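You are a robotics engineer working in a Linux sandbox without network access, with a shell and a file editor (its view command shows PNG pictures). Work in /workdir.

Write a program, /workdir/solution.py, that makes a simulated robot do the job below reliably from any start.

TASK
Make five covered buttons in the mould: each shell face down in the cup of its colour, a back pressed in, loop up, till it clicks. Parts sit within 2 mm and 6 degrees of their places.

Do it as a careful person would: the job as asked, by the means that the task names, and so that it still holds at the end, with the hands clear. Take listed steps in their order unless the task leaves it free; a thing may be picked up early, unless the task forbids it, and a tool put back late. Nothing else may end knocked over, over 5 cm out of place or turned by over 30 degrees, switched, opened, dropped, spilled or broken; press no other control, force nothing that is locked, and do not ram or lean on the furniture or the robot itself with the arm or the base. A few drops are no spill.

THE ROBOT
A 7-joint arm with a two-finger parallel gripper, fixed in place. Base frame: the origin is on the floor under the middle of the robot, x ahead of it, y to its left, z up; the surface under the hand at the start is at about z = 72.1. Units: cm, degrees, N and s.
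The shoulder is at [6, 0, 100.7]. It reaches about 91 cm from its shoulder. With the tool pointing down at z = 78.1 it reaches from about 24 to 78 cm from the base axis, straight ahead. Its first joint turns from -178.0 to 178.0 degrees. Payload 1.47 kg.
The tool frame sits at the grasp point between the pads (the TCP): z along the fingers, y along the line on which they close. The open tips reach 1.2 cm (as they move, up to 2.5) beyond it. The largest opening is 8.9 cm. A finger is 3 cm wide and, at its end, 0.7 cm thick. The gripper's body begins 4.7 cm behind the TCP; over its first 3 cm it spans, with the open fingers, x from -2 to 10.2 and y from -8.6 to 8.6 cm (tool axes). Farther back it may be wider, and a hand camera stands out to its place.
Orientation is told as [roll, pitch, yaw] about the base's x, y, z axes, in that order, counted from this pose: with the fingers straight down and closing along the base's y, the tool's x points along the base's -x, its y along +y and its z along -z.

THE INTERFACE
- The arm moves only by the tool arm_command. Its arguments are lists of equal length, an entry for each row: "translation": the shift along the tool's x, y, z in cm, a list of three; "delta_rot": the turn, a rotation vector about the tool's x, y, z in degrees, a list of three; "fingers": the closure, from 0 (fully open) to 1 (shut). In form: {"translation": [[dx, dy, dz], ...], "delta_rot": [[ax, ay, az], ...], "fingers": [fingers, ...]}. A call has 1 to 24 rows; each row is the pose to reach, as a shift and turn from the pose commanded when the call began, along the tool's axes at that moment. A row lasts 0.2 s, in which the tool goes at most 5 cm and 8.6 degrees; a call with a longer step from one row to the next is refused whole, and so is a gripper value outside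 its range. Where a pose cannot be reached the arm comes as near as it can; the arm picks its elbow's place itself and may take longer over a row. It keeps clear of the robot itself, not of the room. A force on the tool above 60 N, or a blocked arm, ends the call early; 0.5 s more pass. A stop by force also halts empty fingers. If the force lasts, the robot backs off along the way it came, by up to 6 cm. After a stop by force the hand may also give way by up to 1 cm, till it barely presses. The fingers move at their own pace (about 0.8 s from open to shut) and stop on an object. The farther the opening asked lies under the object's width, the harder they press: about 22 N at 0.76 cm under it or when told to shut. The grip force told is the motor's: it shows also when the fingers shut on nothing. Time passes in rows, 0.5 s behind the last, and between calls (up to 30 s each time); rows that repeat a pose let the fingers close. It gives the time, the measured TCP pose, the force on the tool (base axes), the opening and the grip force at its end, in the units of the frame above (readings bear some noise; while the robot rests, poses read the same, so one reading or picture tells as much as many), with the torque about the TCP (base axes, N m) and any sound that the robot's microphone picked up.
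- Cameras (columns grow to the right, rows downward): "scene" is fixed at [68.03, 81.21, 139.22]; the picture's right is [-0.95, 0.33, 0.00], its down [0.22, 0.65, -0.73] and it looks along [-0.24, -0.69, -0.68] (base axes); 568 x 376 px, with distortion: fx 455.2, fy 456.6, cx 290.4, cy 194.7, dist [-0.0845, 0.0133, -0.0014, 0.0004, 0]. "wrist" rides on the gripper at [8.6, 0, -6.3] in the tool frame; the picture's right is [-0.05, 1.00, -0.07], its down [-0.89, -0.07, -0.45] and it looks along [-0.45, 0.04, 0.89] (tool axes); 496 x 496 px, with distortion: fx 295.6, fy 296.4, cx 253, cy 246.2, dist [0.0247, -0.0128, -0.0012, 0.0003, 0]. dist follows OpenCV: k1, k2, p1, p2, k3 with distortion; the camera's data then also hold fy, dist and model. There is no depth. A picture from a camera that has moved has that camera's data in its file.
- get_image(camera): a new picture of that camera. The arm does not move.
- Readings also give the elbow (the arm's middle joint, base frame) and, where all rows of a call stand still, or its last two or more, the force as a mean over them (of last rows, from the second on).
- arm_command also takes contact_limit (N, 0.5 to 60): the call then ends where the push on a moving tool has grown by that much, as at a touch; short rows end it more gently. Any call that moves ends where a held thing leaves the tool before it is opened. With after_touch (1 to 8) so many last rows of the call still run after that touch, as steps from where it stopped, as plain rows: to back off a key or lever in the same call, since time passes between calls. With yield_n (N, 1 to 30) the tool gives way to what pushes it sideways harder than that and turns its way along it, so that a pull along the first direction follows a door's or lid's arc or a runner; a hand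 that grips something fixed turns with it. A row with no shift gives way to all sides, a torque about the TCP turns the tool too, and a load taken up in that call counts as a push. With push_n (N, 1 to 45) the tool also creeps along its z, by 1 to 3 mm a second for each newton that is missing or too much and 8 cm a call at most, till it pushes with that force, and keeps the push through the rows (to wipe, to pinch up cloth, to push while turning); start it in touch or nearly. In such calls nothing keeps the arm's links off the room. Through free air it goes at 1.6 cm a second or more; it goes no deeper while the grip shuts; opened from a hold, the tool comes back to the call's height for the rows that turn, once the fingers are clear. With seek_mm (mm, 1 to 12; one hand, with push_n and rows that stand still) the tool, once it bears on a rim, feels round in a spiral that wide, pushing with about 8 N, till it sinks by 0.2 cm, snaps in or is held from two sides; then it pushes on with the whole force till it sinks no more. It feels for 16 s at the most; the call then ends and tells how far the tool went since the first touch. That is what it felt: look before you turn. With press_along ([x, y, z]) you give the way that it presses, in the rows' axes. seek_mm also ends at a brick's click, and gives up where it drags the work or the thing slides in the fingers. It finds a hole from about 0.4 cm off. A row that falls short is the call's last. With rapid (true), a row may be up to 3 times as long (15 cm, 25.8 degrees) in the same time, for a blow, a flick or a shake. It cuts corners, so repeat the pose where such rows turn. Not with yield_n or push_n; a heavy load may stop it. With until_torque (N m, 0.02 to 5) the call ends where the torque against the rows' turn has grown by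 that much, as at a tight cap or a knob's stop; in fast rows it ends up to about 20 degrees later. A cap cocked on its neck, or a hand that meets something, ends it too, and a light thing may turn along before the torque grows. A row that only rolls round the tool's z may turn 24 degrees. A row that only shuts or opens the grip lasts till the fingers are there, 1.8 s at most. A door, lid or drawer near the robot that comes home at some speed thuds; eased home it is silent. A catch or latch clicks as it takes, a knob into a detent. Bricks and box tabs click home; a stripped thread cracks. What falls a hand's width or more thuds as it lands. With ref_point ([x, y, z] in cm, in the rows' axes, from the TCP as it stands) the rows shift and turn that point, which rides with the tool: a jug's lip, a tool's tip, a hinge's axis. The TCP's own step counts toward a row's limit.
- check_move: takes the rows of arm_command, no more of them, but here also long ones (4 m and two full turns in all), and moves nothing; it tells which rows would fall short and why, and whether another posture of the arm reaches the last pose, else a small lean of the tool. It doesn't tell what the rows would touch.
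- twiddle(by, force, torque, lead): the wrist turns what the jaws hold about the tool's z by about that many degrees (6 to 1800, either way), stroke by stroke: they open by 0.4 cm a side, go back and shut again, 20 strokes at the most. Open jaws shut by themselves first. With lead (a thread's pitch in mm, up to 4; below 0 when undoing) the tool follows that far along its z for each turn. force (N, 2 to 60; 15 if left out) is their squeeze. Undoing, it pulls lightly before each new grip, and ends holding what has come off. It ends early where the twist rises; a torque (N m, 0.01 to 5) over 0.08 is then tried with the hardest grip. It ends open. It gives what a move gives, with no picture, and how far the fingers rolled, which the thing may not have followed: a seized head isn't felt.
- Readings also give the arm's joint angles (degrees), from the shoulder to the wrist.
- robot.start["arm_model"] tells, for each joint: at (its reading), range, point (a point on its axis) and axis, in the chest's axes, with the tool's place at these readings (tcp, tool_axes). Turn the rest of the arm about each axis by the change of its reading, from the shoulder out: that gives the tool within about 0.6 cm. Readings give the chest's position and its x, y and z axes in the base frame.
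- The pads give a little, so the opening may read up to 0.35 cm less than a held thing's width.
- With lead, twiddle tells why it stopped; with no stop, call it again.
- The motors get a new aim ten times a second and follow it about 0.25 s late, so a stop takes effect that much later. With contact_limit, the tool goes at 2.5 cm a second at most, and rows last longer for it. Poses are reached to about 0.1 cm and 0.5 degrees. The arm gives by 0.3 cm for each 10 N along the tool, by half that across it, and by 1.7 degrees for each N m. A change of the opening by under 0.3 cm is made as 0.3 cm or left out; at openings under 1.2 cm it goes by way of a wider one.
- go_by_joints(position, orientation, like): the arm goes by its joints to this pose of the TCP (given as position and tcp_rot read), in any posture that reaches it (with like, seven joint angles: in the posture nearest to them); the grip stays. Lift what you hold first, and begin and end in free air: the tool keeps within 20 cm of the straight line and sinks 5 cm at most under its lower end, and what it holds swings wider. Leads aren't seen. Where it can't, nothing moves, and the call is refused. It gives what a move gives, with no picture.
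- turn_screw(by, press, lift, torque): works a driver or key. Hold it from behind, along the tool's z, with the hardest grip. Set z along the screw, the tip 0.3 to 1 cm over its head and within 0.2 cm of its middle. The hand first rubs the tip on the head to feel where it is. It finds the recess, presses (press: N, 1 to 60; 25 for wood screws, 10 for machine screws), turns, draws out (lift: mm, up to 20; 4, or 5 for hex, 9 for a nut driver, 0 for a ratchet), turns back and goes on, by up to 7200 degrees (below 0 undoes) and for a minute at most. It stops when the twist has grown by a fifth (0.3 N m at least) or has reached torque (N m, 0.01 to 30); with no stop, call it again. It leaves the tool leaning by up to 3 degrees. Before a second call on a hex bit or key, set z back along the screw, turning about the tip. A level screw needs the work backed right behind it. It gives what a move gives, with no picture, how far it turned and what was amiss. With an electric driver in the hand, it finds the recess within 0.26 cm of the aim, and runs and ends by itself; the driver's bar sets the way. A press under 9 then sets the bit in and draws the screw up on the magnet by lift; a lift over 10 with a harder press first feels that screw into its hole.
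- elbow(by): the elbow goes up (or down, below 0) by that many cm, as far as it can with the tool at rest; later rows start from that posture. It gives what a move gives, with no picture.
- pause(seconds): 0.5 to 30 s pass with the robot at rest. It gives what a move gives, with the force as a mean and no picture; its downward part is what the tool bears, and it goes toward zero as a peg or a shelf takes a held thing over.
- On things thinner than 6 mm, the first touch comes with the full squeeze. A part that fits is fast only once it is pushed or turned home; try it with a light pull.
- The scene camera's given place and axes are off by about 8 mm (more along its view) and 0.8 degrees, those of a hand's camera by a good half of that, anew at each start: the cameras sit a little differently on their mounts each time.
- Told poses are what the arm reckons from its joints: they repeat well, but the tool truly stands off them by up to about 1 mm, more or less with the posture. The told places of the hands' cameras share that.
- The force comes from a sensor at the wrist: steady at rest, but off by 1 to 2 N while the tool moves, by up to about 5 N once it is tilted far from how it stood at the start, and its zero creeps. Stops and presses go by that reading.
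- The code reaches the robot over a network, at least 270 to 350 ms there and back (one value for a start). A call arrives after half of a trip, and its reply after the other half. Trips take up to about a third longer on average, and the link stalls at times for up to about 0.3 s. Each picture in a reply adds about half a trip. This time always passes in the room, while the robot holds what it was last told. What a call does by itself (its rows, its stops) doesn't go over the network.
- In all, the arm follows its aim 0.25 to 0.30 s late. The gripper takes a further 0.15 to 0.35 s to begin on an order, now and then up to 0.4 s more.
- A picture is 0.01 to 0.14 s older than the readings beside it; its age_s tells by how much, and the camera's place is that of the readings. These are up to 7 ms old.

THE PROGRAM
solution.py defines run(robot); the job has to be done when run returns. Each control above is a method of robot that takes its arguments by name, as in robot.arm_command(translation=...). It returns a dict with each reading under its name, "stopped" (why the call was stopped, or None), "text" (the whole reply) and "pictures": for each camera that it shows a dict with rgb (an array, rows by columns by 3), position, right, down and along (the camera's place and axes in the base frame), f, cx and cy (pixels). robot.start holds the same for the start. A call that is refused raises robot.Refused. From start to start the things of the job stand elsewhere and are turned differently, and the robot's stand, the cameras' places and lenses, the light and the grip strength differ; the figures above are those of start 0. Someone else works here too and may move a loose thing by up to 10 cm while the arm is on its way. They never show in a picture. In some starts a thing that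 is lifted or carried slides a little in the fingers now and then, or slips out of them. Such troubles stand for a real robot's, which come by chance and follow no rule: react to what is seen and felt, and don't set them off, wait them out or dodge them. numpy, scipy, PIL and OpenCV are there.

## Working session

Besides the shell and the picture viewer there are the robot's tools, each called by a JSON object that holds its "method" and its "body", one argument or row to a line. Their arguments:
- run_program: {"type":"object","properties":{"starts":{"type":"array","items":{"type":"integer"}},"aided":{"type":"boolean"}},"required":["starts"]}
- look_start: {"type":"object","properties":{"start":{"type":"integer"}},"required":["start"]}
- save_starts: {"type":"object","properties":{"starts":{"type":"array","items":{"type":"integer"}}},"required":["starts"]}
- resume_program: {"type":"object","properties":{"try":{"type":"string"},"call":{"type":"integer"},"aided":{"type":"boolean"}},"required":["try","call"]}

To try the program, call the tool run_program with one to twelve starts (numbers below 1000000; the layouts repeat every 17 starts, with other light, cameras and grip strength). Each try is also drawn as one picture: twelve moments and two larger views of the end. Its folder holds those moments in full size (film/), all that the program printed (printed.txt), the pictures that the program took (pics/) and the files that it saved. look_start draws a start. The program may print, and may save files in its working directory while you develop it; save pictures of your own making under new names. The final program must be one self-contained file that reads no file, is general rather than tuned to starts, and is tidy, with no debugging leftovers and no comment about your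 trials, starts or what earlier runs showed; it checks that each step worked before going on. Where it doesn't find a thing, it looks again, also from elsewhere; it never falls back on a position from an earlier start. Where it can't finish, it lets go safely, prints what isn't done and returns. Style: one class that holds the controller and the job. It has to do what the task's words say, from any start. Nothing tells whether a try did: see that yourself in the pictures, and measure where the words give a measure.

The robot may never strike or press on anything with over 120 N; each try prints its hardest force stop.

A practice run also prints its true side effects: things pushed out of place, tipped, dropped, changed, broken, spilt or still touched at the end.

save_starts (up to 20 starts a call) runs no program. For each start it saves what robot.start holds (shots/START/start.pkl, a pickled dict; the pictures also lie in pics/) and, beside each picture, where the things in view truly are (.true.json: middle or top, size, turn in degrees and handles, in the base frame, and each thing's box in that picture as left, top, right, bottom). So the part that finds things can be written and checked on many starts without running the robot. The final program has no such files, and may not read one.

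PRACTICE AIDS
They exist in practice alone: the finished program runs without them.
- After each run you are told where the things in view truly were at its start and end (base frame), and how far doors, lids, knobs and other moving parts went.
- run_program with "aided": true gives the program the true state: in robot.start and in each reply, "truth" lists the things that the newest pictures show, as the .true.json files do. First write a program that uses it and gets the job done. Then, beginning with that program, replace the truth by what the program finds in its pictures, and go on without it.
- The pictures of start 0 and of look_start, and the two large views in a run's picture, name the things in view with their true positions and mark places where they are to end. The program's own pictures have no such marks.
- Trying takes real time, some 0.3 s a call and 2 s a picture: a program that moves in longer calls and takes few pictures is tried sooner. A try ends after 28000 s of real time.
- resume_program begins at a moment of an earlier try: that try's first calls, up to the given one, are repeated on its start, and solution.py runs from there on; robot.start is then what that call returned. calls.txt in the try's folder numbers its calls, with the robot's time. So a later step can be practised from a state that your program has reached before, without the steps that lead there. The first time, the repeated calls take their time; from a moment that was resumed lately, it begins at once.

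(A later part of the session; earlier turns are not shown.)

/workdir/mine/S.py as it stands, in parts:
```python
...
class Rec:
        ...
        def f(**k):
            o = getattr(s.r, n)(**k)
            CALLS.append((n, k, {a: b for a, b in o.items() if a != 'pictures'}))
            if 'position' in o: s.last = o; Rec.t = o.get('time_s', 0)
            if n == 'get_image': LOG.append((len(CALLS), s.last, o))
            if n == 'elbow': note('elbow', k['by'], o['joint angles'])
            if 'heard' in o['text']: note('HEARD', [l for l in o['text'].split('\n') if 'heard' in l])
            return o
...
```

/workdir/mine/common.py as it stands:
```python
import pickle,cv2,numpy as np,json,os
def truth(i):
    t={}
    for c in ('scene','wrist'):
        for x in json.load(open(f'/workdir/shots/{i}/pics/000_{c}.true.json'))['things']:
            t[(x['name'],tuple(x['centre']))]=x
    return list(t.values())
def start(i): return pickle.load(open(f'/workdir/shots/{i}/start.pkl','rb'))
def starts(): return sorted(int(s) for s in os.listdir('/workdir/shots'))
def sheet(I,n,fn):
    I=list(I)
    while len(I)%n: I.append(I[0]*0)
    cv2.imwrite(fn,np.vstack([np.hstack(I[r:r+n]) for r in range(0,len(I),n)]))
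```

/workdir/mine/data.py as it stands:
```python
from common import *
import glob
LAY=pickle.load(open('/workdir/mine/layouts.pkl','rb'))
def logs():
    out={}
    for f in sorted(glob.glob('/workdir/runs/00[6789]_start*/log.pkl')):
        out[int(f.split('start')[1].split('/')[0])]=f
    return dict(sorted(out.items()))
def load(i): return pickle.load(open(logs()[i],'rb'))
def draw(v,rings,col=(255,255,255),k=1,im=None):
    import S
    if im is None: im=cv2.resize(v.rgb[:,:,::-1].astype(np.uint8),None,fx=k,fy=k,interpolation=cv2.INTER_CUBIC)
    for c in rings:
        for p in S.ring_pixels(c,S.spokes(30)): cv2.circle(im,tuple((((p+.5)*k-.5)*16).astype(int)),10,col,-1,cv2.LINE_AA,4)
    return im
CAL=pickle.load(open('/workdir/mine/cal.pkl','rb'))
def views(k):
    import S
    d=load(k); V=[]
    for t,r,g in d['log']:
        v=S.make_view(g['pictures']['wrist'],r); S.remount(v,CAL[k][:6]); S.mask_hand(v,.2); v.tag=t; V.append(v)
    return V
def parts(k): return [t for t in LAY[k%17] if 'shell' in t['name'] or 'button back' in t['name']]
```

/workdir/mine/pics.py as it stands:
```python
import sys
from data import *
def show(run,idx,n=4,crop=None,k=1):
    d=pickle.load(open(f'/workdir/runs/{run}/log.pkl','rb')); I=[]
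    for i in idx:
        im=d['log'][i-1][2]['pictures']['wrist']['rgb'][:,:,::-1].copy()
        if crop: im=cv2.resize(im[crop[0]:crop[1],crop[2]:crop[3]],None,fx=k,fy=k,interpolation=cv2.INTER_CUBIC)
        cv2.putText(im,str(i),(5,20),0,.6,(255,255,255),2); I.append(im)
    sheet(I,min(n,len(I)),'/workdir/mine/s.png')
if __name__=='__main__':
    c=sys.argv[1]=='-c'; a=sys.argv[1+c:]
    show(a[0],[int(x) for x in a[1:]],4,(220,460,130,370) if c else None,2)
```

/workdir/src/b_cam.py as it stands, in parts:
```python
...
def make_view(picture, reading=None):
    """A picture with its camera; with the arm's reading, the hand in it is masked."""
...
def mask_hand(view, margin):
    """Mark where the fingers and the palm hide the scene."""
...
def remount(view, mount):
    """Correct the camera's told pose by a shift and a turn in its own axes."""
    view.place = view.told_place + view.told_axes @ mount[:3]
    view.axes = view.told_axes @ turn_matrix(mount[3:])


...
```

{"method": "run_program", "body": {
  "starts": [18,20,22,25,29,31],
  "aided": true
}}

```text
start 18: the program ran to its end; ended at 475 s after 282 calls; force stops 0; side effects: none; picture: runs/010_start18/film.png
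truly, at the start (base frame, cm): red button shell middle [47.6, 10.7, 72.6], turned 171.0 degrees; green button shell middle [56.5, 1.2, 72.6], turned 81.0 degrees; blue button shell middle [45.4, 59.3, 72.6], turned -119.0 degrees; yellow button shell middle [41.3, 18.1, 72.6], turned 121.0 degrees; pink button shell middle [39.6, 59.7, 72.6], turned -16.0 degrees; large button back middle [67.7, 8.4, 72.8], turned -155.0 degrees; large button back middle [36.7, 35.9, 72.8], turned 70.0 degrees; large button back middle [52.0, 5.9, 72.8], turned 21.0 degrees; small button back middle [69.1, 26.6, 72.8], turned 84.0 degrees; small button back middle [44.7, 41.5, 72.8], turned -137.0 degrees; grey button shell middle [30.0, 42.5, 72.6], turned 171.0 degrees; lint roller middle [56.4, 51.2, 82.7], turned 104.0 degrees
truly, at the end (base frame, cm): red button shell middle [48.7, 35.3, 74.4], turned -162.0 degrees; green button shell middle [52.9, 30.9, 74.4], turned 114.0 degrees; blue button shell middle [57.2, 26.5, 74.4], turned -149.0 degrees; yellow button shell middle [46.6, 28.9, 74.4], turned 129.0 degrees; pink button shell middle [50.9, 24.6, 74.4], turned -47.0 degrees; large button back middle [57.2, 26.5, 75.3], turned -122.0 degrees; large button back middle [48.7, 35.3, 75.3], turned 62.0 degrees; large button back middle [52.9, 30.9, 75.3], turned 47.0 degrees; small button back middle [46.6, 28.9, 75.3], turned 97.0 degrees; small button back middle [50.9, 24.6, 75.3], turned -146.0 degrees; button mould middle [50.9, 28.9, 73.3], turned -46.0 degrees; lint roller middle [56.4, 51.2, 82.7], turned 104.0 degrees; grey button shell middle [30.0, 42.5, 72.6], turned 171.0 degrees; small green basket middle [82.6, 5.1, 74.8], turned 121.0 degrees

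start 20: the program ran to its end; ended at 438 s after 251 calls; force stops 0; side effects: none; picture: runs/010_start20/film.png
truly, at the start (base frame, cm): red button shell middle [24.7, 44.9, 72.6], turned 37.0 degrees; green button shell middle [58.7, 36.6, 72.6], turned -178.0 degrees; blue button shell middle [77.5, 27.9, 72.6], turned 177.0 degrees; yellow button shell middle [46.8, 67.5, 72.6], turned -34.0 degrees; pink button shell middle [34.3, 33.3, 72.6], turned 105.0 degrees; large button back middle [72.5, 25.6, 72.8], turned 135.0 degrees; large button back middle [58.1, 27.4, 72.8], turned 31.0 degrees; large button back middle [61.1, 43.1, 72.8], turned -59.0 degrees; small button back middle [41.4, 30.9, 72.8], turned 157.0 degrees; small button back middle [31.8, 54.1, 72.8], turned -12.0 degrees
truly, at the end (base frame, cm): red button shell middle [40.9, 48.2, 74.3], turned 24.0 degrees; green button shell middle [46.7, 48.0, 74.3], turned -164.0 degrees; blue button shell middle [52.2, 47.7, 74.3], turned -158.0 degrees; yellow button shell middle [43.4, 42.6, 74.3], turned -45.0 degrees; pink button shell middle [49.1, 42.3, 74.3], turned 101.0 degrees; large button back middle [52.2, 47.7, 75.1], turned 165.0 degrees; large button back middle [46.7, 48.0, 75.1], turned 49.0 degrees; large button back middle [40.9, 48.2, 75.1], turned -43.0 degrees; small button back middle [43.4, 42.6, 75.1], turned 164.0 degrees; small button back middle [49.1, 42.3, 75.1], turned -34.0 degrees; button mould middle [46.5, 45.3, 73.2], turned -3.0 degrees; lint roller middle [46.8, 59.5, 82.4], turned 160.0 degrees; grey button shell middle [21.2, 50.8, 72.6], turned 133.0 degrees; small green basket middle [81.9, 41.5, 75.1], turned 173.0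 degrees

start 22: the program ran to its end; ended at 505 s after 300 calls; force stops 0; side effects: none; picture: runs/010_start22/film.png
truly, at the start (base frame, cm): red button shell middle [37.1, 30.2, 73.5], turned -143.0 degrees; green button shell middle [43.4, 45.1, 73.5], turned -4.0 degrees; blue button shell middle [37.8, 50.0, 73.5], turned 40.0 degrees; yellow button shell middle [64.7, 11.3, 73.5], turned -36.0 degrees; pink button shell middle [33.1, 20.8, 73.5], turned 114.0 degrees; large button back middle [72.1, -4.1, 73.8], turned 179.0 degrees; large button back middle [28.1, 44.3, 73.8], turned 68.0 degrees; large button back middle [54.8, 4.9, 73.8], turned 3.0 degrees; small button back middle [51.5, -0.3, 73.8], turned -123.0 degrees; small button back middle [73.1, 1.6, 73.8], turned -46.0 degrees; grey button shell middle [29.0, 32.5, 73.5], turned 98.0 degrees; lint roller middle [60.5, 38.6, 75.5], turned 151.0 degrees; button mould middle [52.8, 22.0, 74.2], turned -102.0 degrees
truly, at the end (base frame, cm): red button shell middle [56.7, 27.2, 75.3], turned -158.0 degrees; green button shell middle [55.5, 21.4, 75.3], turned -30.0 degrees; blue button shell middle [54.3, 15.5, 75.3], turned 3.0 degrees; yellow button shell middle [50.5, 25.5, 75.3], turned -17.0 degrees; pink button shell middle [49.3, 19.6, 75.3], turned 101.0 degrees; large button back middle [56.7, 27.2, 76.2], turned -162.0 degrees; large button back middle [55.5, 21.4, 76.2], turned 33.0 degrees; large button back middle [54.3, 15.5, 76.2], turned 14.0 degrees; small button back middle [50.5, 25.5, 76.2], turned -94.0 degrees; small button back middle [49.3, 19.6, 76.2], turned -25.0 degrees; button mould middle [52.8, 22.0, 74.2], turned -102.0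 degrees; lint roller middle [60.5, 38.6, 75.5], turned 151.0 degrees; grey button shell middle [29.0, 32.5, 73.5], turned 98.0 degrees; small green basket middle [89.0, 3.7, 75.9], turned 135.0 degrees
seat_shell 2 the part slipped out of the fingers
seat_shell 2 the part slipped out of the fingers
fit_back 0 the part slipped out of the fingers
fit_back 1 the part slipped out of the fingers

start 25: the program crashed; ended at 522 s after 321 calls; force stops 0; side effects: none; picture: runs/010_start25/film.png
truly, at the start (base frame, cm): red button shell middle [46.4, 8.5, 71.7], turned 131.0 degrees; green button shell middle [59.4, 13.9, 71.7], turned -12.0 degrees; blue button shell middle [37.6, 41.0, 71.7], turned 128.0 degrees; yellow button shell middle [28.7, 26.2, 71.7], turned 126.0 degrees; pink button shell middle [36.4, 21.8, 71.7], turned 118.0 degrees; large button back middle [60.7, -8.3, 72.0], turned 103.0 degrees; large button back middle [38.3, 54.9, 72.0], turned -46.0 degrees; large button back middle [29.4, 49.2, 72.0], turned -139.0 degrees; small button back middle [55.9, 17.1, 72.0], turned 111.0 degrees; small button back middle [71.2, 4.1, 72.0], turned 139.0 degrees; button mould middle [47.1, 26.3, 72.4], turned -61.0 degrees; lint roller middle [50.0, 45.8, 73.6], turned 159.0 degrees; grey button shell middle [22.6, 35.2, 71.7], turned 116.0 degrees
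truly, at the end (base frame, cm): red button shell middle [46.7, 8.5, 71.7], turned 129.0 degrees; green button shell middle [59.0, 13.6, 71.7], turned -15.0 degrees; blue button shell middle [37.8, 41.1, 71.7], turned 126.0 degrees; yellow button shell middle [28.9, 26.4, 71.7], turned 121.0 degrees; pink button shell middle [36.6, 21.9, 71.7], turned 116.0 degrees; large button back middle [60.7, -8.3, 72.0], turned 103.0 degrees; large button back middle [59.0, 28.3, 72.0], turned -122.0 degrees; large button back middle [46.9, 32.5, 73.7], turned -164.0 degrees; small button back middle [33.6, 31.7, 72.0], turned 149.0 degrees; small button back middle [71.2, 4.1, 72.0], turned 139.0 degrees; grey button shell middle [22.6, 35.2, 71.7], turned 116.0 degrees; button mould middle [47.1, 26.3, 72.4], turned -61.0 degrees; lint roller middle [50.0, 45.8, 73.6], turned 159.0 degrees
seat_shell 0 the fingers shut on nothing
seat_shell 0 the fingers shut on nothing
seat_shell 0 the fingers shut on nothing
seat_shell 1 the fingers shut on nothing
seat_shell 1 the fingers shut on nothing
seat_shell 1 the fingers shut on nothing
seat_shell 2 the fingers shut on nothing
seat_shell 2 the fingers shut on nothing
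seat_shell 2 the fingers shut on nothing
seat_shell 3 the fingers shut on nothing
seat_shell 3 the fingers shut on nothing
seat_shell 3 the fingers shut on nothing
seat_shell 4 the fingers shut on nothing
seat_shell 4 the fingers shut on nothing
seat_shell 4 the fingers shut on nothing
fit_back 1 the hand met nothing where it should have
fit_back 1 the hand met nothing where it should have
fit_back 1 the hand met nothing where it should have
fit_back 2 the hand met nothing where it should have
fit_back 2 the hand met nothing where it should have
fit_back 2 the hand met nothing where it should have
fit_back 3 the hand met nothing where it should have
Traceback (most recent call last):
  File "solution.py", line 1038, in work
    step(cup)
    ~~~~^^^^^
  File "solution.py", line 1012, in fit_back
    rest = self.touch_down(pose, 1.0, 0.5)
  File "solution.py", line 653, in touch_down
    raise RuntimeError("the hand met nothing where it should have")
RuntimeError: the hand met nothing where it should have

During handling of the above exception, another exception occurred:

Traceback (most recent call last):
  File "solution.py", line 1073, in run
    try: J.work()
         ~~~~~~^^
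  File "solution.py", line 1043, in work
    self.recover()
    ~~~~~~~~~~~~^^
  File "solution.py", line 1029, in recover
    self.set_down()
    ~~~~~~~~~~~~~^^
  File "solution.py", line 924, in set_down
    rest = self.touch_down(pose, 0.9, 0.8)
  File "solution.py", line 649, in touch_down
    self.move(raised(pose, above), stride=0.5, contact_limit=6.0)
    ~~~~~~~~~^^^^^^^^^^^^^^^^^^^^^^^^^^^^^^^^^^^^^^^^^^^^^^^^^^^^
  File "solution.py", line 595, in move
    done = self.send(part, **options)
  File "solution.py", line 578, in send
    raise RuntimeError("the part slipped out of the fingers")
RuntimeError: the part slipped out of the fingers

start 29: the program ran to its end; ended at 471 s after 258 calls; force stops 0; side effects: none; picture: runs/010_start29/film.png
truly, at the start (base frame, cm): red button shell middle [24.0, 45.9, 72.9], turned 65.0 degrees; green button shell middle [22.0, 38.4, 72.9], turned 58.0 degrees; blue button shell middle [33.4, 52.2, 72.9], turned -95.0 degrees; yellow button shell middle [22.5, 67.8, 72.9], turned -51.0 degrees; pink button shell middle [71.7, 18.7, 72.9], turned -145.0 degrees; large button back middle [49.3, 17.3, 73.1], turned -30.0 degrees; large button back middle [61.9, 29.1, 73.1], turned -75.0 degrees; large button back middle [58.3, 21.9, 73.1], turned 123.0 degrees; small button back middle [32.3, 33.6, 73.1], turned 50.0 degrees; small button back middle [57.7, 44.7, 73.1], turned -14.0 degrees
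truly, at the end (base frame, cm): red button shell middle [39.9, 45.2, 74.6], turned 41.0 degrees; green button shell middle [44.8, 42.6, 74.6], turned 38.0 degrees; blue button shell middle [49.7, 40.0, 74.6], turned -113.0 degrees; yellow button shell middle [39.8, 39.2, 74.6], turned -77.0 degrees; pink button shell middle [44.6, 36.5, 74.6], turned -115.0 degrees; large button back middle [44.8, 42.6, 75.4], turned -4.0 degrees; large button back middle [39.9, 45.2, 75.4], turned -44.0 degrees; large button back middle [49.7, 40.0, 75.4], turned 142.0 degrees; small button back middle [44.6, 36.5, 75.4], turned 43.0 degrees; small button back middle [39.8, 39.2, 75.4], turned -6.0 degrees; button mould middle [43.5, 40.3, 73.5], turned -28.0 degrees; lint roller middle [48.7, 57.6, 75.0], turned -171.0 degrees; grey button shell middle [16.9, 44.7, 72.9], turned -163.0 degrees; small green basket middle [75.1, 34.5, 75.2], turned 146.0 degrees

start 31: the program ran to its end; ended at 475 s after 279 calls; force stops 0; side effects: none; picture: runs/010_start31/film.png
truly, at the start (base frame, cm): red button shell middle [50.0, 65.2, 73.0], turned -119.0 degrees; green button shell middle [30.8, 52.6, 73.0], turned 109.0 degrees; blue button shell middle [20.5, 54.9, 73.0], turned -142.0 degrees; yellow button shell middle [32.1, 67.7, 73.0], turned -46.0 degrees; pink button shell middle [43.4, 17.9, 73.0], turned 80.0 degrees; large button back middle [56.4, 40.0, 73.2], turned -139.0 degrees; large button back middle [49.9, 25.3, 73.2], turned -116.0 degrees; large button back middle [34.1, 29.4, 73.2], turned -98.0 degrees; small button back middle [27.5, 43.3, 73.2], turned 50.0 degrees; small button back middle [59.1, 8.6, 73.2], turned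 71.0 degrees; grey button shell middle [20.0, 47.5, 73.0], turned 95.0 degrees; button mould middle [41.6, 38.2, 73.7], turned -28.0 degrees; lint roller middle [46.4, 54.8, 83.3], turned 178.0 degrees
truly, at the end (base frame, cm): red button shell middle [37.6, 43.5, 74.7], turned -118.0 degrees; green button shell middle [42.8, 40.6, 74.7], turned 88.0 degrees; blue button shell middle [48.0, 37.8, 74.7], turned -174.0 degrees; yellow button shell middle [37.6, 37.1, 74.7], turned -63.0 degrees; pink button shell middle [42.7, 34.2, 74.7], turned 98.0 degrees; large button back middle [42.8, 40.6, 75.6], turned -133.0 degrees; large button back middle [48.0, 37.8, 75.6], turned -101.0 degrees; large button back middle [37.6, 43.5, 75.6], turned -89.0 degrees; small button back middle [42.7, 34.2, 75.6], turned 23.0 degrees; small button back middle [37.6, 37.1, 75.6], turned 111.0 degrees; button mould middle [41.6, 38.2, 73.7], turned -28.0 degrees; lint roller middle [46.4, 54.8, 83.3], turned 178.0 degrees; grey button shell middle [20.0, 47.5, 73.0], turned 95.0 degrees; small green basket middle [72.9, 26.5, 75.6], turned 169.0 degrees
fit_back 3 the part slipped out of the fingers
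```

```bash
cd /workdir; sed -i 's/00\[6789\]/00[678]/' mine/data.py; grep -v ' best \| track \| press ' runs/010_start25/notes.txt | cut -c1-260 | head -50
```

```text
c26 p12 t36 calibrate 6 12 [-0.52 -0.40 1.59 0.51 -0.00 0.19 69.21 47.26 26.51 298.89 0.93] 0.72
c26 p12 t36 stock [[shell large red [46.68 8.61] 1.00] [shell small pink [36.57 22.04] 1.00] [back small None [56.22 17.33] 1.00] [back large None [60.97 -8.14] 1.00] [shell large grey [59.61 14.14] 1.00] [back small None [71.58 4.31] 1.00] [back large None [3
c34 p16 t59 calibrate 10 16 [-0.33 0.16 -0.20 0.19 -0.08 0.18 71.51 46.92 26.29 298.73 0.93] 0.79
c35 p16 t63 elbow 4.58 [4.10 23.70 28.90 123.20 -18.50 37.50 -116.80]
c38 p16 t73 table 71.18 [0.00 -0.10 0.20]
c39 p16 t74 calibrate 10 16 [-0.33 0.15 -0.20 0.19 -0.07 0.17 71.50 46.92 26.29 298.74 0.93] 0.79
c39 p16 t74 stock [[shell large red [46.32 8.49] 1.00] [back small None [55.77 17.12] 1.00] [back large None [60.56 -8.15] 1.00] [shell large grey [59.21 13.98] 1.00] [back small None [71.06 4.26] 1.00] [back large None [38.10 54.82] 1.00] [back large None [29
c39 p16 t74 STEP seat_shell 0
c41 p17 t83 seen [46.32 8.49 71.50] [[shell large red [46.31 8.51] 1.00 0.09] [back small None [55.78 17.14] 0.70 0.15] [shell large green [59.23 13.97] 0.68 0.18]]
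c45 p17 t90 grip 2.65 3.53 [0.07 -0.03 0.66] 0.10
c45 p17 t90 TROUBLE the fingers shut on nothing time_s: 89.9 | position: [46.36, 8.47, 74.66] | tcp_rot: [0.4, -0.1, -43.1] | wrist_force: [-0.4, -0.3, 4.3] | moment: [0.01, -0.01, 0.0] | gripper_width: 2.65 | grasp_force: 0.1 | joint angles: [-11.8, 16.5, 21.
c47 p18 t91 STEP seat_shell 0
c49 p19 t93 seen [46.31 8.51 71.50] [[shell large red [46.60 8.63] 1.00 0.09] [back small None [55.80 17.12] 0.60 0.14] [shell large green [59.25 13.97] 0.66 0.18]]
c53 p19 t100 grip 2.65 3.53 [0.06 -0.04 0.69] 0.00
c53 p19 t100 TROUBLE the fingers shut on nothing time_s: 100.1 | position: [46.65, 8.62, 74.69] | tcp_rot: [0.1, -0.2, -47.8] | wrist_force: [0.7, 0.3, 2.5] | moment: [0.0, -0.02, 0.0] | gripper_width: 2.65 | grasp_force: 0.0 | joint angles: [-11.3, 16.9, 21.5
c55 p20 t101 STEP seat_shell 0
c57 p21 t103 seen [46.60 8.63 71.50] [[shell large red [46.54 8.58] 1.00 0.09] [back small None [55.80 17.14] 0.70 0.14] [shell large green [59.24 13.97] 0.89 0.17]]
c60 p21 t109 grip 2.65 3.53 [0.07 -0.11 0.69] 0.10
c60 p21 t109 TROUBLE the fingers shut on nothing time_s: 109.0 | position: [46.68, 8.6, 74.69] | tcp_rot: [-0.2, 0.0, -48.8] | wrist_force: [-0.4, -0.2, 3.6] | moment: [0.03, -0.02, 0.0] | gripper_width: 2.65 | grasp_force: 0.1 | joint angles: [-11.6, 17.1, 21
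c62 p22 t110 STEP seat_shell 1
c64 p23 t113 seen [59.21 13.98 71.50] [[back small None [55.82 17.14] 1.00 0.08] [shell large green [59.23 14.00] 1.00 0.09] [back small None [70.95 4.36] 0.65 0.24] [shell large red [46.56 8.58] 0.56 0.12]]
c68 p23 t119 grip 2.65 3.53 [0.09 -0.05 0.68] 0.00
c68 p23 t119 TROUBLE the fingers shut on nothing time_s: 119.3 | position: [59.31, 13.97, 74.68] | tcp_rot: [0.2, -0.2, -48.1] | wrist_force: [0.7, 0.2, 2.6] | moment: [0.0, -0.01, 0.0] | gripper_width: 2.65 | grasp_force: 0.0 | joint angles: [-4.4, 36.0, 20.4
c70 p24 t120 STEP seat_shell 1
c72 p25 t123 seen [59.23 14.00 71.50] [[back small None [55.82 17.13] 1.00 0.08] [shell large green [59.15 13.94] 1.00 0.09] [back small None [70.95 4.35] 0.62 0.24] [shell large red [46.57 8.58] 0.57 0.12]]
c75 p25 t128 grip 2.65 3.53 [0.06 -0.03 0.67] 0.10
c75 p25 t128 TROUBLE the fingers shut on nothing time_s: 128.1 | position: [59.21, 13.92, 74.67] | tcp_rot: [0.0, -0.1, -48.2] | wrist_force: [1.1, 0.0, 2.6] | moment: [-0.01, 0.02, 0.0] | gripper_width: 2.65 | grasp_force: 0.1 | joint angles: [-4.8, 36.0, 20.
c77 p26 t129 STEP seat_shell 1
c79 p27 t131 seen [59.15 13.94 71.50] [[back small None [55.82 17.13] 1.00 0.08] [shell large green [59.16 13.92] 1.00 0.09] [back small None [70.97 4.36] 0.65 0.24] [shell large red [46.58 8.58] 0.66 0.12]]
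c82 p27 t136 grip 2.65 3.53 [0.04 -0.09 0.62] 0.40
c82 p27 t136 TROUBLE the fingers shut on nothing time_s: 136.4 | position: [59.24, 13.97, 74.62] | tcp_rot: [-0.1, -0.4, -48.2] | wrist_force: [0.1, -0.3, 2.2] | moment: [0.0, 0.03, 0.0] | gripper_width: 2.65 | grasp_force: 0.4 | joint angles: [-4.5, 36.0, 20.
c84 p28 t138 STEP seat_shell 2
c86 p29 t141 seen [37.46 41.00 71.50] [[back large None [29.26 49.23] 0.93 0.11] [shell large blue [37.48 41.04] 1.00 0.09] [back large None [38.09 54.82] 0.41 0.18]]
c87 p29 t143 elbow 2.53 [30.00 23.70 23.50 116.80 -13.70 42.30 -141.00]
c92 p29 t157 grip 2.65 3.53 [0.07 -0.00 0.64] 0.10
c92 p29 t157 TROUBLE the fingers shut on nothing time_s: 157.1 | position: [37.5, 41.1, 74.64] | tcp_rot: [0.2, -0.2, 82.0] | wrist_force: [0.6, 0.4, 1.7] | moment: [0.02, 0.0, 0.01] | gripper_width: 2.65 | grasp_force: 0.1 | joint angles: [74.8, 31.7, -22.7, 
c94 p30 t159 STEP seat_shell 2
c96 p31 t161 seen [37.48 41.04 71.50] [[shell large blue [37.76 41.00] 1.00 0.09] [back large None [38.17 54.73] 0.50 0.22] [back large None [29.36 49.20] 0.43 0.17]]
c100 p31 t168 grip 2.65 3.53 [0.10 -0.01 0.69] 0.40
c100 p31 t168 TROUBLE the fingers shut on nothing time_s: 168.0 | position: [37.76, 41.1, 74.69] | tcp_rot: [-0.1, 0.0, 79.0] | wrist_force: [-0.4, 0.1, 2.7] | moment: [0.03, 0.07, -0.01] | gripper_width: 2.65 | grasp_force: 0.4 | joint angles: [74.9, 31.9, -2
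c102 p32 t169 STEP seat_shell 2
c104 p33 t171 seen [37.76 41.00 71.50] [[shell large blue [37.79 40.97] 1.00 0.09] [back large None [29.32 49.13] 1.00 0.17] [back large None [38.17 54.69] 0.42 0.22]]
c108 p33 t178 grip 2.65 3.53 [0.17 0.04 0.68] 0.00
c108 p33 t178 TROUBLE the fingers shut on nothing time_s: 178.1 | position: [37.83, 41.12, 74.68] | tcp_rot: [-0.2, -0.4, 84.6] | wrist_force: [0.1, 0.1, 3.0] | moment: [0.0, 0.04, 0.01] | gripper_width: 2.65 | grasp_force: 0.0 | joint angles: [75.1, 31.9, -23
c110 p34 t179 STEP seat_shell 3
c112 p35 t182 seen [28.65 26.23 71.50] [[shell small yellow [28.64 26.19] 1.00 0.09] [shell small pink [36.32 21.80] 1.00 0.09]]
c115 p35 t187 grip 1.76 2.69 [0.08 -0.05 0.72] 0.60
c115 p35 t187 TROUBLE the fingers shut on nothing time_s: 187.3 | position: [28.59, 26.25, 74.72] | tcp_rot: [-0.1, -0.4, 86.3] | wrist_force: [-0.5, -0.4, 4.5] | moment: [-0.01, 0.05, 0.01] | gripper_width: 1.76 | grasp_force: 0.6 | joint angles: [79.6, 7.3, 
c117 p36 t188 STEP seat_shell 3
c119 p37 t191 seen [28.64 26.19 71.50] [[shell small yellow [28.72 26.23] 1.00 0.09] [shell small pink [36.32 21.79] 1.00 0.10]]
```

```bash
cd /workdir && grep -v ' best \| track \| press \| stock ' runs/010_start22/notes.txt | cut -c1-220 | sed -n 18,110p
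```

```text
c67 p23 t131 shell rest 0.08 [0.10 -0.10 0.60]
c71 p24 t135 in cup [[shell large green [0.05 -0.02 0.00] 1.00]]
c71 p24 t135 STEP seat_shell 2
c74 p25 t144 seen [37.85 49.94 72.94] [[shell large blue [37.76 49.93] 0.80 0.11] [back large None [28.00 44.23] 0.93 0.13]]
c78 p25 t151 grip 3.72 3.76 [0.42 -0.07 0.50] 22.60
c79 p26 t151 in hand [-0.11 -0.01] 0.72 3.72
c83 p26 t163 set down [36.67 37.97 72.94 -120.00 -20.00] 0.02
c87 p27 t168 seen [36.67 37.97 72.94] [[shell large grey [28.96 32.44] 1.00 0.09] [shell large blue [36.58 37.85] 1.00 0.08]]
c91 p27 t174 grip 3.72 3.76 [-0.00 -0.06 0.54] 23.10
c92 p28 t174 in hand [0.05 0.05] 1.00 3.72
c93 p28 t176 TROUBLE the part slipped out of the fingers time_s: 176.2 | position: [36.56, 37.77, 81.87] | tcp_rot: [-0.4, 0.0, 114.9] | wrist_force: [0.0, -0.3, -0.3] | moment: [0.02, 0.0, -0.01] | gripper_width: 2.85 |
c95 p29 t177 STEP seat_shell 2
c97 p30 t182 seen [28.00 44.23 72.94] [[back large None [28.06 44.20] 1.00 0.08] [shell large blue [36.62 37.96] 1.00 0.12]]
c99 p31 t185 seen [36.62 37.96 72.94] [[back large None [28.09 44.17] 1.00 0.11] [shell large blue [36.66 37.95] 1.00 0.08] [shell large grey [28.95 32.45] 1.00 0.15]]
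c103 p31 t193 grip 3.72 3.76 [-0.06 -0.07 0.51] 22.30
c104 p32 t193 in hand [0.01 0.07] 0.97 3.72
c106 p32 t197 TROUBLE the part slipped out of the fingers time_s: 196.8 | position: [44.97, 30.56, 81.98] | tcp_rot: [-0.1, -0.4, -142.9] | wrist_force: [0.0, -0.2, 0.3] | moment: [0.03, 0.01, 0.0] | gripper_width: 2.85 
c108 p33 t198 STEP seat_shell 2
c110 p34 t201 seen [54.75 4.95 72.94] [[shell small yellow [64.52 11.30] 1.00 0.07] [back large None [54.78 4.98] 1.00 0.08] [back small None [51.41 -0.29] 1.00 0.10]]
c112 p35 t204 seen [71.92 -4.06 72.94] [[back large None [71.95 -4.09] 1.00 0.08] [back small None [72.97 1.60] 1.00 0.10]]
c138 p48 t250 seen [40.87 34.54 72.94] [[shell large blue [40.93 34.59] 1.00 0.08]]
c141 p48 t256 grip 3.75 3.76 [-0.02 -0.02 0.43] 23.00
c142 p49 t256 in hand [0.00 0.04] 1.00 3.75
c145 p50 t261 in hand [0.01 0.17] 1.00 3.75
c147 p50 t267 shell rest 0.20 [-0.20 -0.20 0.50]
c151 p51 t272 in cup [[shell large blue [0.02 0.01 -0.00] 1.00]]
c151 p51 t272 STEP seat_shell 3
c153 p52 t274 seen [64.49 11.33 72.94] [[shell small yellow [64.62 11.32] 1.00 0.08] [back small None [72.99 1.68] 0.90 0.09]]
c157 p52 t281 grip 2.88 2.87 [-0.06 -0.03 0.56] 22.20
c158 p53 t281 in hand [-0.01 0.05] 1.00 2.88
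c161 p54 t286 in hand [0.01 -0.00] 1.00 2.88
c163 p54 t293 shell rest 0.13 [-0.30 0.00 0.50]
c167 p55 t298 in cup [[shell small yellow [0.01 0.00 0.00] 1.00]]
c167 p55 t298 STEP seat_shell 4
c169 p56 t300 seen [33.01 20.76 72.94] [[shell small pink [33.06 20.77] 1.00 0.08] [shell large grey [28.99 32.37] 0.82 0.10]]
c172 p56 t305 grip 2.85 2.87 [0.08 -0.04 0.62] 22.30
c173 p57 t305 in hand [0.02 0.05] 1.00 2.85
c176 p58 t310 in hand [-0.12 0.03] 1.00 2.85
c178 p58 t317 shell rest 0.07 [0.50 0.30 1.20]
c182 p59 t321 in cup [[shell small pink [-0.02 0.02 0.00] 1.00]]
c182 p59 t321 STEP fit_back 0
c184 p60 t324 seen [54.74 4.97 72.94] [[back large None [54.79 4.94] 1.00 0.08] [back small None [51.43 -0.31] 1.00 0.10]]
c187 p60 t331 grip 0.48 0.38 [0.01 -0.04 0.71] 26.50
c188 p61 t331 in hand [0.00 0.00] 0.00 0.48
c189 p61 t333 TROUBLE the part slipped out of the fingers time_s: 333.4 | position: [54.82, 5.0, 81.96] | tcp_rot: [0.1, 0.1, -178.2] | wrist_force: [-0.3, -0.2, 0.1] | moment: [0.02, -0.04, 0.0] | gripper_width: 0.0 | g
c191 p62 t334 STEP fit_back 0
c193 p63 t337 seen [71.95 -4.07 72.94] [[back large None [72.02 -4.01] 1.00 0.08] [back small None [73.03 1.69] 1.00 0.08]]
c197 p63 t344 grip 0.48 0.38 [-0.04 -0.04 0.69] 26.50
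c198 p64 t344 in hand [0.00 0.00] 0.00 0.48
c201 p65 t349 in hand [0.00 0.00] 0.00 0.48
c203 p65 t356 back rest 0.16 [-0.20 0.00 0.90]
c206 p65 t360 HEARD [heard: snap]
c206 p65 t360 clicked True time_s: 360.4 | position: [56.69, 27.15, 78.52] | tcp_rot: [0.2, 0.7, -161.8] | wrist_force: [1.9, 1.3, 11.3] | mean force: [1.73, 1.22, 11.32] | moment: [0.06, -0.08, 0.0] | gripper_width: 0.4
c211 p66 t366 in cup [[back large None [-0.07 0.04 0.00] 1.00]]
c211 p66 t366 STEP fit_back 1
c213 p67 t370 seen [28.04 44.20 72.94] [[back large None [28.05 44.20] 1.00 0.08]]
c216 p67 t376 grip 0.51 0.38 [0.01 -0.02 0.68] 26.10
c217 p68 t376 in hand [0.00 0.00] 0.00 0.51
c218 p68 t378 TROUBLE the part slipped out of the fingers time_s: 377.9 | position: [28.07, 44.28, 81.97] | tcp_rot: [-0.1, 0.2, -110.0] | wrist_force: [-0.3, -0.4, 0.1] | moment: [0.06, -0.04, -0.01] | gripper_width: 0.
c220 p69 t379 STEP fit_back 1
c222 p70 t381 seen [28.99 32.37 72.94] [[back large None [27.94 44.23] 1.00 0.07] [shell large grey [28.95 32.48] 1.00 0.08]]
c224 p71 t384 seen [27.94 44.23 72.94] [[back large None [27.94 44.27] 1.00 0.08]]
c228 p71 t390 grip 0.51 0.38 [0.02 0.01 0.71] 26.30
c229 p72 t390 in hand [0.00 0.00] 0.00 0.51
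c232 p73 t397 in hand [0.00 0.00] 0.00 0.48
c234 p73 t403 back rest 0.09 [-0.30 0.10 0.70]
c236 p73 t406 HEARD [heard: snap]
c236 p73 t406 clicked True time_s: 406.0 | position: [55.4, 21.37, 78.51] | tcp_rot: [0.1, 0.1, -147.1] | wrist_force: [0.7, -0.2, 8.5] | mean force: [0.46, -0.05, 8.62] | moment: [0.07, 0.03, 0.0] | gripper_width: 0.48 
c241 p74 t411 in cup [[back large None [-0.03 -0.03 0.00] 1.00]]
c241 p74 t411 STEP fit_back 2
c243 p75 t414 seen [51.43 -0.31 72.94] [[back large None [54.92 4.71] 1.00 0.06] [back small None [51.41 -0.30] 1.00 0.08]]
c245 p76 t417 seen [54.92 4.71 72.94] [[back large None [54.90 4.69] 1.00 0.08] [back small None [51.40 -0.32] 1.00 0.11]]
c248 p76 t423 grip 0.51 0.38 [0.02 0.01 0.78] 26.70
c249 p77 t423 in hand [0.00 0.00] 0.00 0.51
c252 p78 t427 in hand [0.00 0.00] 0.00 0.48
c254 p78 t433 back rest 0.15 [-0.10 0.20 0.70]
c256 p78 t436 HEARD [heard: snap]
c256 p78 t436 clicked True time_s: 436.3 | position: [54.16, 15.52, 78.58] | tcp_rot: [0.2, 0.2, -166.4] | wrist_force: [0.2, -0.2, 9.2] | mean force: [0.16, -0.17, 8.91] | moment: [0.14, -0.08, 0.0] | gripper_width: 0.4
c261 p79 t442 in cup [[back large None [-0.03 0.03 0.00] 1.00]]
c261 p79 t442 STEP fit_back 3
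c263 p80 t445 seen [51.41 -0.30 72.94] [[back small None [51.40 -0.30] 1.00 0.08]]
c266 p80 t451 grip 0.51 0.38 [-0.04 0.02 0.79] 26.90
c267 p81 t451 in hand [0.00 0.00] 0.00 0.51
c270 p82 t456 in hand [0.00 0.00] 0.00 0.48
c272 p82 t463 back rest 0.15 [0.00 0.30 0.80]
c274 p82 t466 HEARD [heard: snap]
c274 p82 t466 clicked True time_s: 465.6 | position: [50.38, 25.46, 78.62] | tcp_rot: [0.4, 0.4, -93.7] | wrist_force: [-0.3, -0.4, 9.0] | mean force: [-0.21, -0.49, 8.94] | moment: [0.06, -0.09, 0.0] | gripper_width: 0.
c279 p83 t471 in cup [[back small None [-0.04 -0.04 -0.00] 1.00]]
c279 p83 t471 STEP fit_back 4
c281 p84 t476 seen [73.03 1.69 72.94] [[back small None [73.03 1.63] 1.00 0.08]]
c285 p84 t482 grip 0.51 0.38 [-0.04 -0.11 0.69] 26.70
c286 p85 t482 in hand [0.00 0.00] 0.00 0.51
c289 p86 t488 in hand [0.00 0.00] 0.00 0.48
```

```bash
cd /workdir/mine && python3 pics.py 010_start25 1 2 5 7 13 14 15 16; grep calibrate ../runs/010_*/notes.txt ../runs/009*/notes.txt| cut -c1-200; grep ' table ' ../runs/010_*/notes.txt; cat common.py t2.py
```

```text
../runs/010_start18/notes.txt:c26 p12 t37 calibrate 10 12 [0.07 0.00 0.27 -0.20 0.37 -0.28 71.98 50.90 28.86 314.16 1.01] 0.80
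../runs/010_start18/notes.txt:c34 p16 t60 calibrate 14 16 [-0.02 0.06 0.17 -0.24 0.44 -0.29 72.14 50.82 28.85 314.16 1.01] 0.85
../runs/010_start18/notes.txt:c39 p16 t74 calibrate 14 16 [-0.02 0.06 0.17 -0.24 0.44 -0.30 72.14 50.82 28.85 314.17 1.01] 0.85
../runs/010_start20/notes.txt:c26 p12 t38 calibrate 10 12 [0.39 0.51 -1.25 -0.02 0.21 0.30 72.30 46.57 45.17 356.88 0.95] 0.85
../runs/010_start20/notes.txt:c34 p16 t62 calibrate 13 16 [0.30 0.52 -1.15 -0.02 0.32 0.30 72.20 46.56 45.15 -3.11 0.95] 0.87
../runs/010_start20/notes.txt:c39 p16 t78 calibrate 13 16 [0.30 0.52 -1.15 -0.03 0.32 0.30 72.20 46.56 45.15 -3.10 0.95] 0.87
../runs/010_start22/notes.txt:c26 p12 t37 calibrate 6 12 [0.32 -0.19 -0.21 -0.03 -0.11 0.13 73.11 52.75 22.07 257.95 0.99] 0.87
../runs/010_start22/notes.txt:c34 p16 t63 calibrate 9 16 [0.32 -0.15 -0.09 -0.10 -0.08 0.10 73.08 52.65 22.00 257.95 0.99] 0.89
../runs/010_start22/notes.txt:c38 p16 t76 calibrate 11 16 [0.34 -0.31 0.10 -0.33 -0.08 0.12 72.94 52.64 21.96 257.93 0.99] 0.90
../runs/010_start25/notes.txt:c26 p12 t36 calibrate 6 12 [-0.52 -0.40 1.59 0.51 -0.00 0.19 69.21 47.26 26.51 298.89 0.93] 0.72
../runs/010_start25/notes.txt:c34 p16 t59 calibrate 10 16 [-0.33 0.16 -0.20 0.19 -0.08 0.18 71.51 46.92 26.29 298.73 0.93] 0.79
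../runs/010_start25/notes.txt:c39 p16 t74 calibrate 10 16 [-0.33 0.15 -0.20 0.19 -0.07 0.17 71.50 46.92 26.29 298.74 0.93] 0.79
../runs/010_start29/notes.txt:c26 p12 t40 calibrate 9 12 [-0.02 -0.03 0.03 0.14 -0.16 0.21 72.19 43.42 40.23 331.82 0.92] 0.86
../runs/010_start29/notes.txt:c34 p16 t64 calibrate 14 16 [-0.04 0.03 -0.18 0.21 -0.17 0.20 72.42 43.40 40.25 331.81 0.92] 0.91
../runs/010_start29/notes.txt:c39 p16 t79 calibrate 13 16 [-0.04 0.01 -0.16 0.18 -0.18 0.20 72.39 43.40 40.26 331.81 0.92] 0.91
../runs/010_start31/notes.txt:c26 p12 t37 calibrate 10 12 [-0.17 -0.14 0.86 0.41 -0.07 -0.21 71.42 41.57 38.22 331.78 0.98] 0.70
../runs/010_start31/notes.txt:c34 p16 t61 calibrate 13 16 [-0.23 0.09 0.07 0.29 -0.01 -0.21 72.41 41.44 38.12 331.91 0.98] 0.76
../runs/010_start31/notes.txt:c39 p16 t77 calibrate 14 16 [-0.23 0.13 0.03 0.32 -0.01 -0.21 72.46 41.44 38.12 331.92 0.98] 0.76
../runs/009_start0/notes.txt:c26 p12 t36 calibrate 9 12 [-0.03 0.20 0.14 0.26 0.19 0.16 72.19 59.62 20.59 311.82 0.98] 0.91
../runs/009_start0/notes.txt:c34 p16 t59 calibrate 13 16 [0.01 0.17 0.24 0.18 0.24 0.21 72.12 59.62 20.49 311.77 0.98] 0.91
../runs/009_start0/notes.txt:c39 p16 t73 calibrate 13 16 [0.02 0.19 0.22 0.20 0.24 0.21 72.15 59.62 20.49 311.77 0.98] 0.91
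../runs/009_start15/notes.txt:c26 p12 t38 calibrate 10 12 [0.35 -0.00 0.75 0.25 -0.01 -0.10 71.54 50.15 30.85 334.02 1.03] 0.88
../runs/009_start15/notes.txt:c36 p16 t65 calibrate 14 16 [0.33 -0.05 0.55 0.09 0.03 -0.07 71.81 50.13 30.81 334.00 1.03] 0.90
../runs/009_start15/notes.txt:c41 p16 t80 calibrate 14 16 [0.33 -0.02 0.52 0.12 0.03 -0.07 71.85 50.13 30.81 334.00 1.04] 0.90
../runs/010_start18/notes.txt:c38 p16 t73 table 72.04 [0.00 -0.10 0.30]
../runs/010_start20/notes.txt:c38 p16 t76 table 72.12 [0.10 -0.20 0.30]
../runs/010_start22/notes.txt:c37 p16 t74 table 72.94 [0.20 0.30 0.40]
../runs/010_start25/notes.txt:c38 p16 t73 table 71.18 [0.00 -0.10 0.20]
../runs/010_start29/notes.txt:c38 p16 t76 table 72.34 [0.40 -0.10 0.30]
../runs/010_start31/notes.txt:c38 p16 t75 table 72.46 [-0.60 -0.10 0.50]
import pickle,cv2,numpy as np,json,os
def truth(i):
    t={}
    for c in ('scene','wrist'):
        for x in json.load(open(f'/workdir/shots/{i}/pics/000_{c}.true.json'))['things']:
            t[(x['name'],tuple(x['centre']))]=x
    return list(t.values())
def start(i): return pickle.load(open(f'/workdir/shots/{i}/start.pkl','rb'))
def starts(): return sorted(int(s) for s in os.listdir('/workdir/shots'))
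def sheet(I,n,fn):
    I=list(I)
    while len(I)%n: I.append(I[0]*0)
    cv2.imwrite(fn,np.vstack([np.hstack(I[r:r+n]) for r in range(0,len(I),n)]))
from data import *
from S import *
import time,sys
out={}
for k in logs():
    d=load(k); T=[t for t in LAY[k%17] if t['name']=='button mould'][0]
    V=[make_view(g['pictures']['wrist'],r) for t,r,g in d['log'] if t in('mould','survey')]
    first=[];Q=[];W=[]
    t0=time.time()
    for v in V:
        m=spot_mould(v,T['centre'],16,TABLE_ABOUT)
        if m is None: Q.append('-'); continue
        x,q=outline_mould(v,TABLE_ABOUT,m.layout)
        Q.append('%.2f/%.2f'%(m.cost,q))
        if q>.6: first+=mould_rings(v,TABLE_ABOUT,x); W.append(v); X=x
    def rings_at(x):
        for v in W: remount(v,x[:6])
        return [c for v in W for c in mould_rings(v,x[6],x[7:])]
    x,q=fit_rings(rings_at,[0]*6+[TABLE_ABOUT,*X],np.array([.5]*6+[3,3,3,20,.3]),(.1,.1,.05),first)
    print(k,' '.join(Q),'\n   ',x[:6].round(2),'dz %.2f'%(x[6]-T['foot_top_z'][0]),(x[7:9]-T['centre'][:2]).round(2),'%.1f s %.3f/%.3f q %.2f t %.1f'%(wrap(x[9]-T['yaw']),x[10],T['size'][0]/18.5,q,time.time()-t0))
    z=T['foot_top_z'][0]; g=np.r_[[0]*6,x[7:]]
    x,q=fit_rings(lambda x:rings_at(np.insert(x,6,z)),g,np.array([.5]*6+[3,3,20,.3]),(.1,.1,.05),rings_at(x)); x=np.insert(x,6,z)
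    print('   ',x[:6].round(2),'dz %.2f'%(x[6]-T['foot_top_z'][0]),(x[7:9]-T['centre'][:2]).round(2),'%.1f s %.3f/%.3f q %.2f t %.1f'%(wrap(x[9]-T['yaw']),x[10],T['size'][0]/18.5,q,time.time()-t0))
    out[k]=x
pickle.dump(out,open('cal.pkl','wb'))
```

View /workdir/mine/s.png

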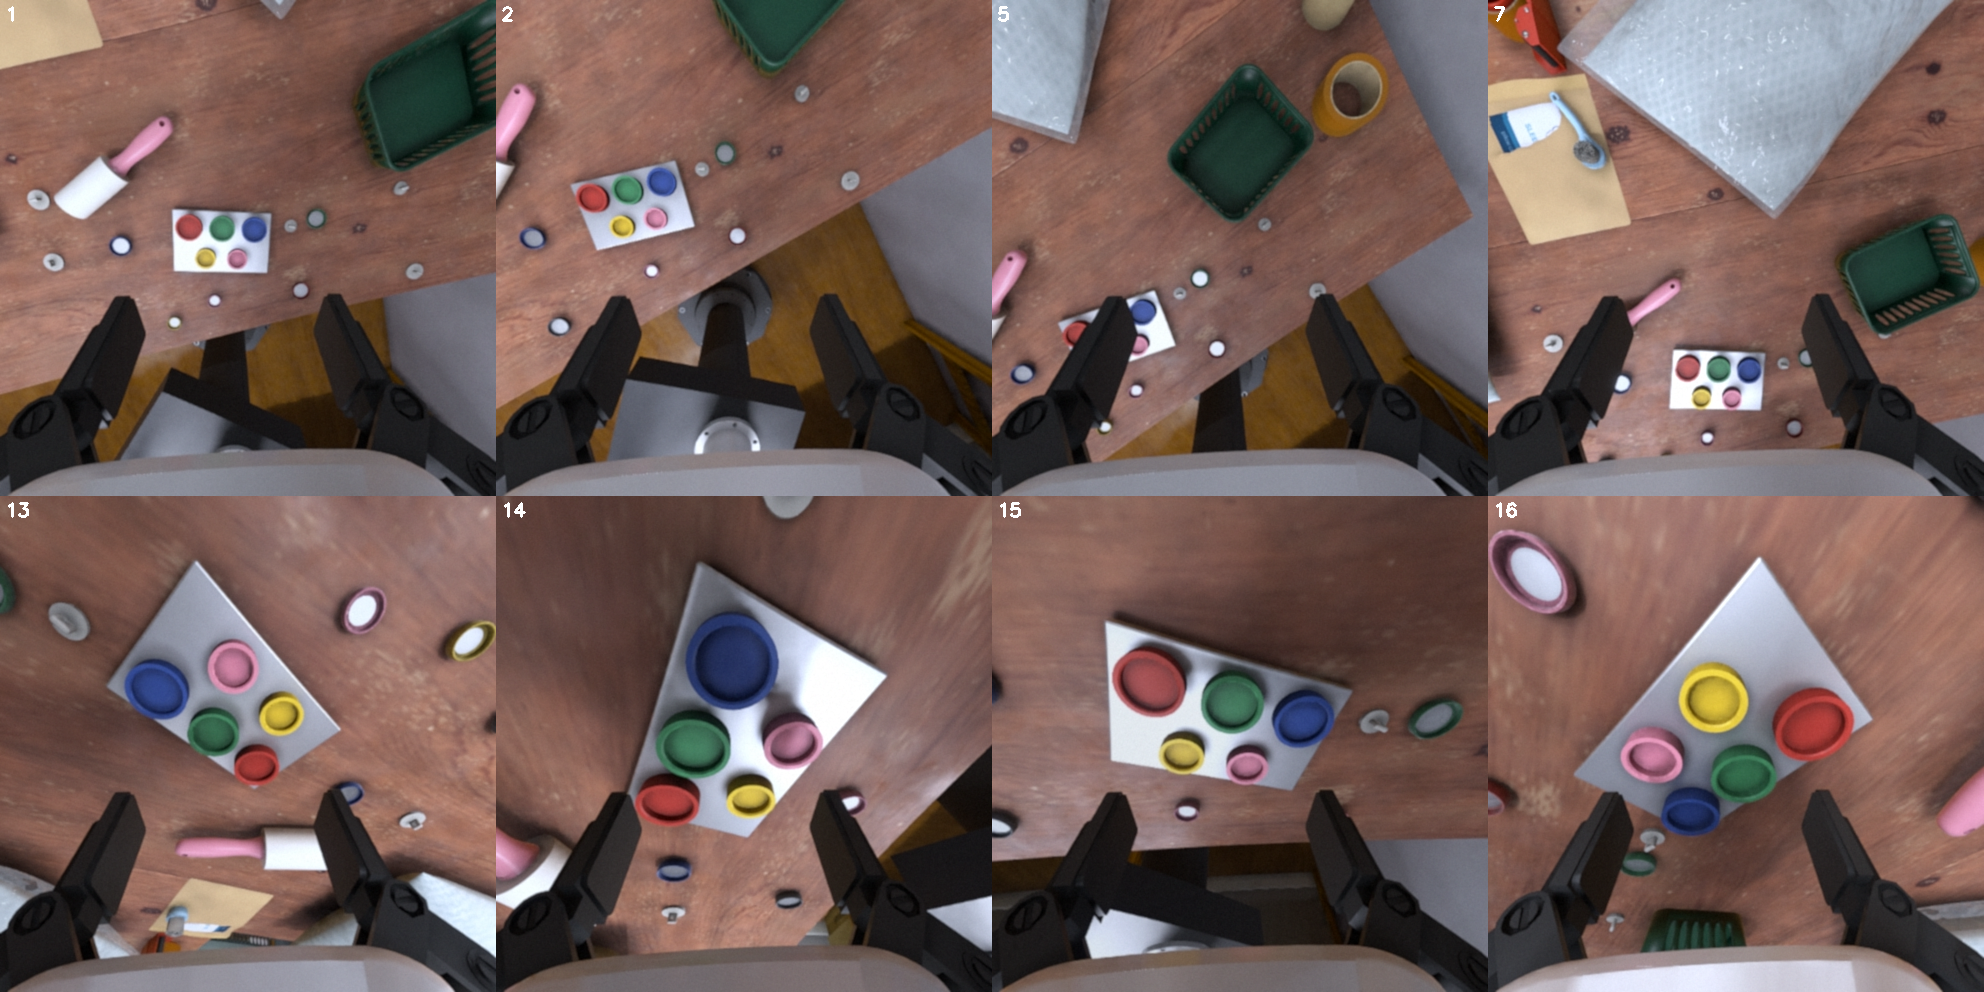

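```bash
cd /workdir/mine && cat >> data.py <<'EOF'
def runs(pat='0*'):
    return [f.split('/')[3] for f in sorted(glob.glob(f'/workdir/runs/{pat}/log.pkl')) if int(f.split('/')[3][:3])>=9]
def run(name): return pickle.load(open(f'/workdir/runs/{name}/log.pkl','rb'))
def rviews(d,idx=None,cal=True):
    import S
    V=[]
    for i,(c,r,g) in enumerate(d['log']):
        if idx is not None and i+1 not in idx: continue
        v=S.make_view(g['pictures']['wrist'],r); v.truth=g.get('truth'); v.n=i+1
        if cal: S.remount(v,d['state']['mount']); S.mask_hand(v,.3)
        V.append(v)
    return V
EOF
python3 - <<'EOF'
from data import *
d=run('010_start25')
print(d['log'][13][2].keys()); print(d['log'][13][2]['truth'])
print(d['calls'][40][2].keys())
EOF
```

```text
dict_keys(['stopped', 'text', 'taken', 'truth', 'pictures'])
[{'name': 'red button shell', 'centre': [46.4, 8.5, 71.7], 'size': [3.5, 3.5, 1.0], 'yaw': 131.0, 'tilt': 0, 'foot_top_z': [71.2, 72.2]}, {'name': 'green button shell', 'centre': [59.4, 13.9, 71.7], 'size': [3.5, 3.5, 1.0], 'yaw': -12.0, 'tilt': 0, 'foot_top_z': [71.2, 72.2]}, {'name': 'blue button shell', 'centre': [37.6, 41.0, 71.7], 'size': [3.5, 3.5, 1.0], 'yaw': 128.0, 'tilt': 0, 'foot_top_z': [71.2, 72.2]}, {'name': 'yellow button shell', 'centre': [28.7, 26.2, 71.7], 'size': [2.7, 2.7, 1.0], 'yaw': 126.0, 'tilt': 0, 'foot_top_z': [71.2, 72.2]}, {'name': 'pink button shell', 'centre': [36.4, 21.8, 71.7], 'size': [2.7, 2.7, 1.0], 'yaw': 118.0, 'tilt': 0, 'foot_top_z': [71.2, 72.2]}, {'name': 'large button back', 'centre': [60.7, -8.3, 72.0], 'size': [3.0, 3.0, 1.5], 'yaw': 103.0, 'tilt': 0, 'foot_top_z': [71.2, 72.8]}, {'name': 'large button back', 'centre': [38.3, 54.9, 72.0], 'size': [3.0, 3.0, 1.5], 'yaw': -46.0, 'tilt': 0, 'foot_top_z': [71.2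, 72.8]}, {'name': 'large button back', 'centre': [29.4, 49.2, 72.0], 'size': [3.0, 3.0, 1.5], 'yaw': -139.0, 'tilt': 0, 'foot_top_z': [71.2, 72.8]}, {'name': 'small button back', 'centre': [55.9, 17.1, 72.0], 'size': [2.2, 2.2, 1.5], 'yaw': 111.0, 'tilt': 0, 'foot_top_z': [71.2, 72.8]}, {'name': 'small button back', 'centre': [71.2, 4.1, 72.0], 'size': [2.2, 2.2, 1.5], 'yaw': 139.0, 'tilt': 0, 'foot_top_z': [71.2, 72.8]}, {'name': 'button mould', 'centre': [47.1, 26.3, 72.4], 'size': [17.2, 11.2, 2.3], 'yaw': -61.0, 'tilt': 0, 'foot_top_z': [71.2, 73.5]}, {'name': 'lint roller', 'centre': [50.0, 45.8, 73.6], 'size': [20.1, 4.8, 4.8], 'yaw': 159.0, 'tilt': 0, 'foot_top_z': [71.2, 76.0], 'handles': [[54.9, 43.9, 73.6]]}, {'name': 'grey button shell', 'centre': [22.6, 35.2, 71.7], 'size': [3.5, 3.5, 1.0], 'yaw': 116.0, 'tilt': 0, 'foot_top_z': [71.2, 72.2]}, {'name': 'small green basket', 'centre': [81.5, 10.8, 74.1], 'size': [18.4, 14.5, 5.8], 'yaw': 148.0, 'tilt': 0, 'foot_top_z': [71.2, 77.0]}]
dict_keys(['stopped', 'text', 'taken', 'truth'])
```

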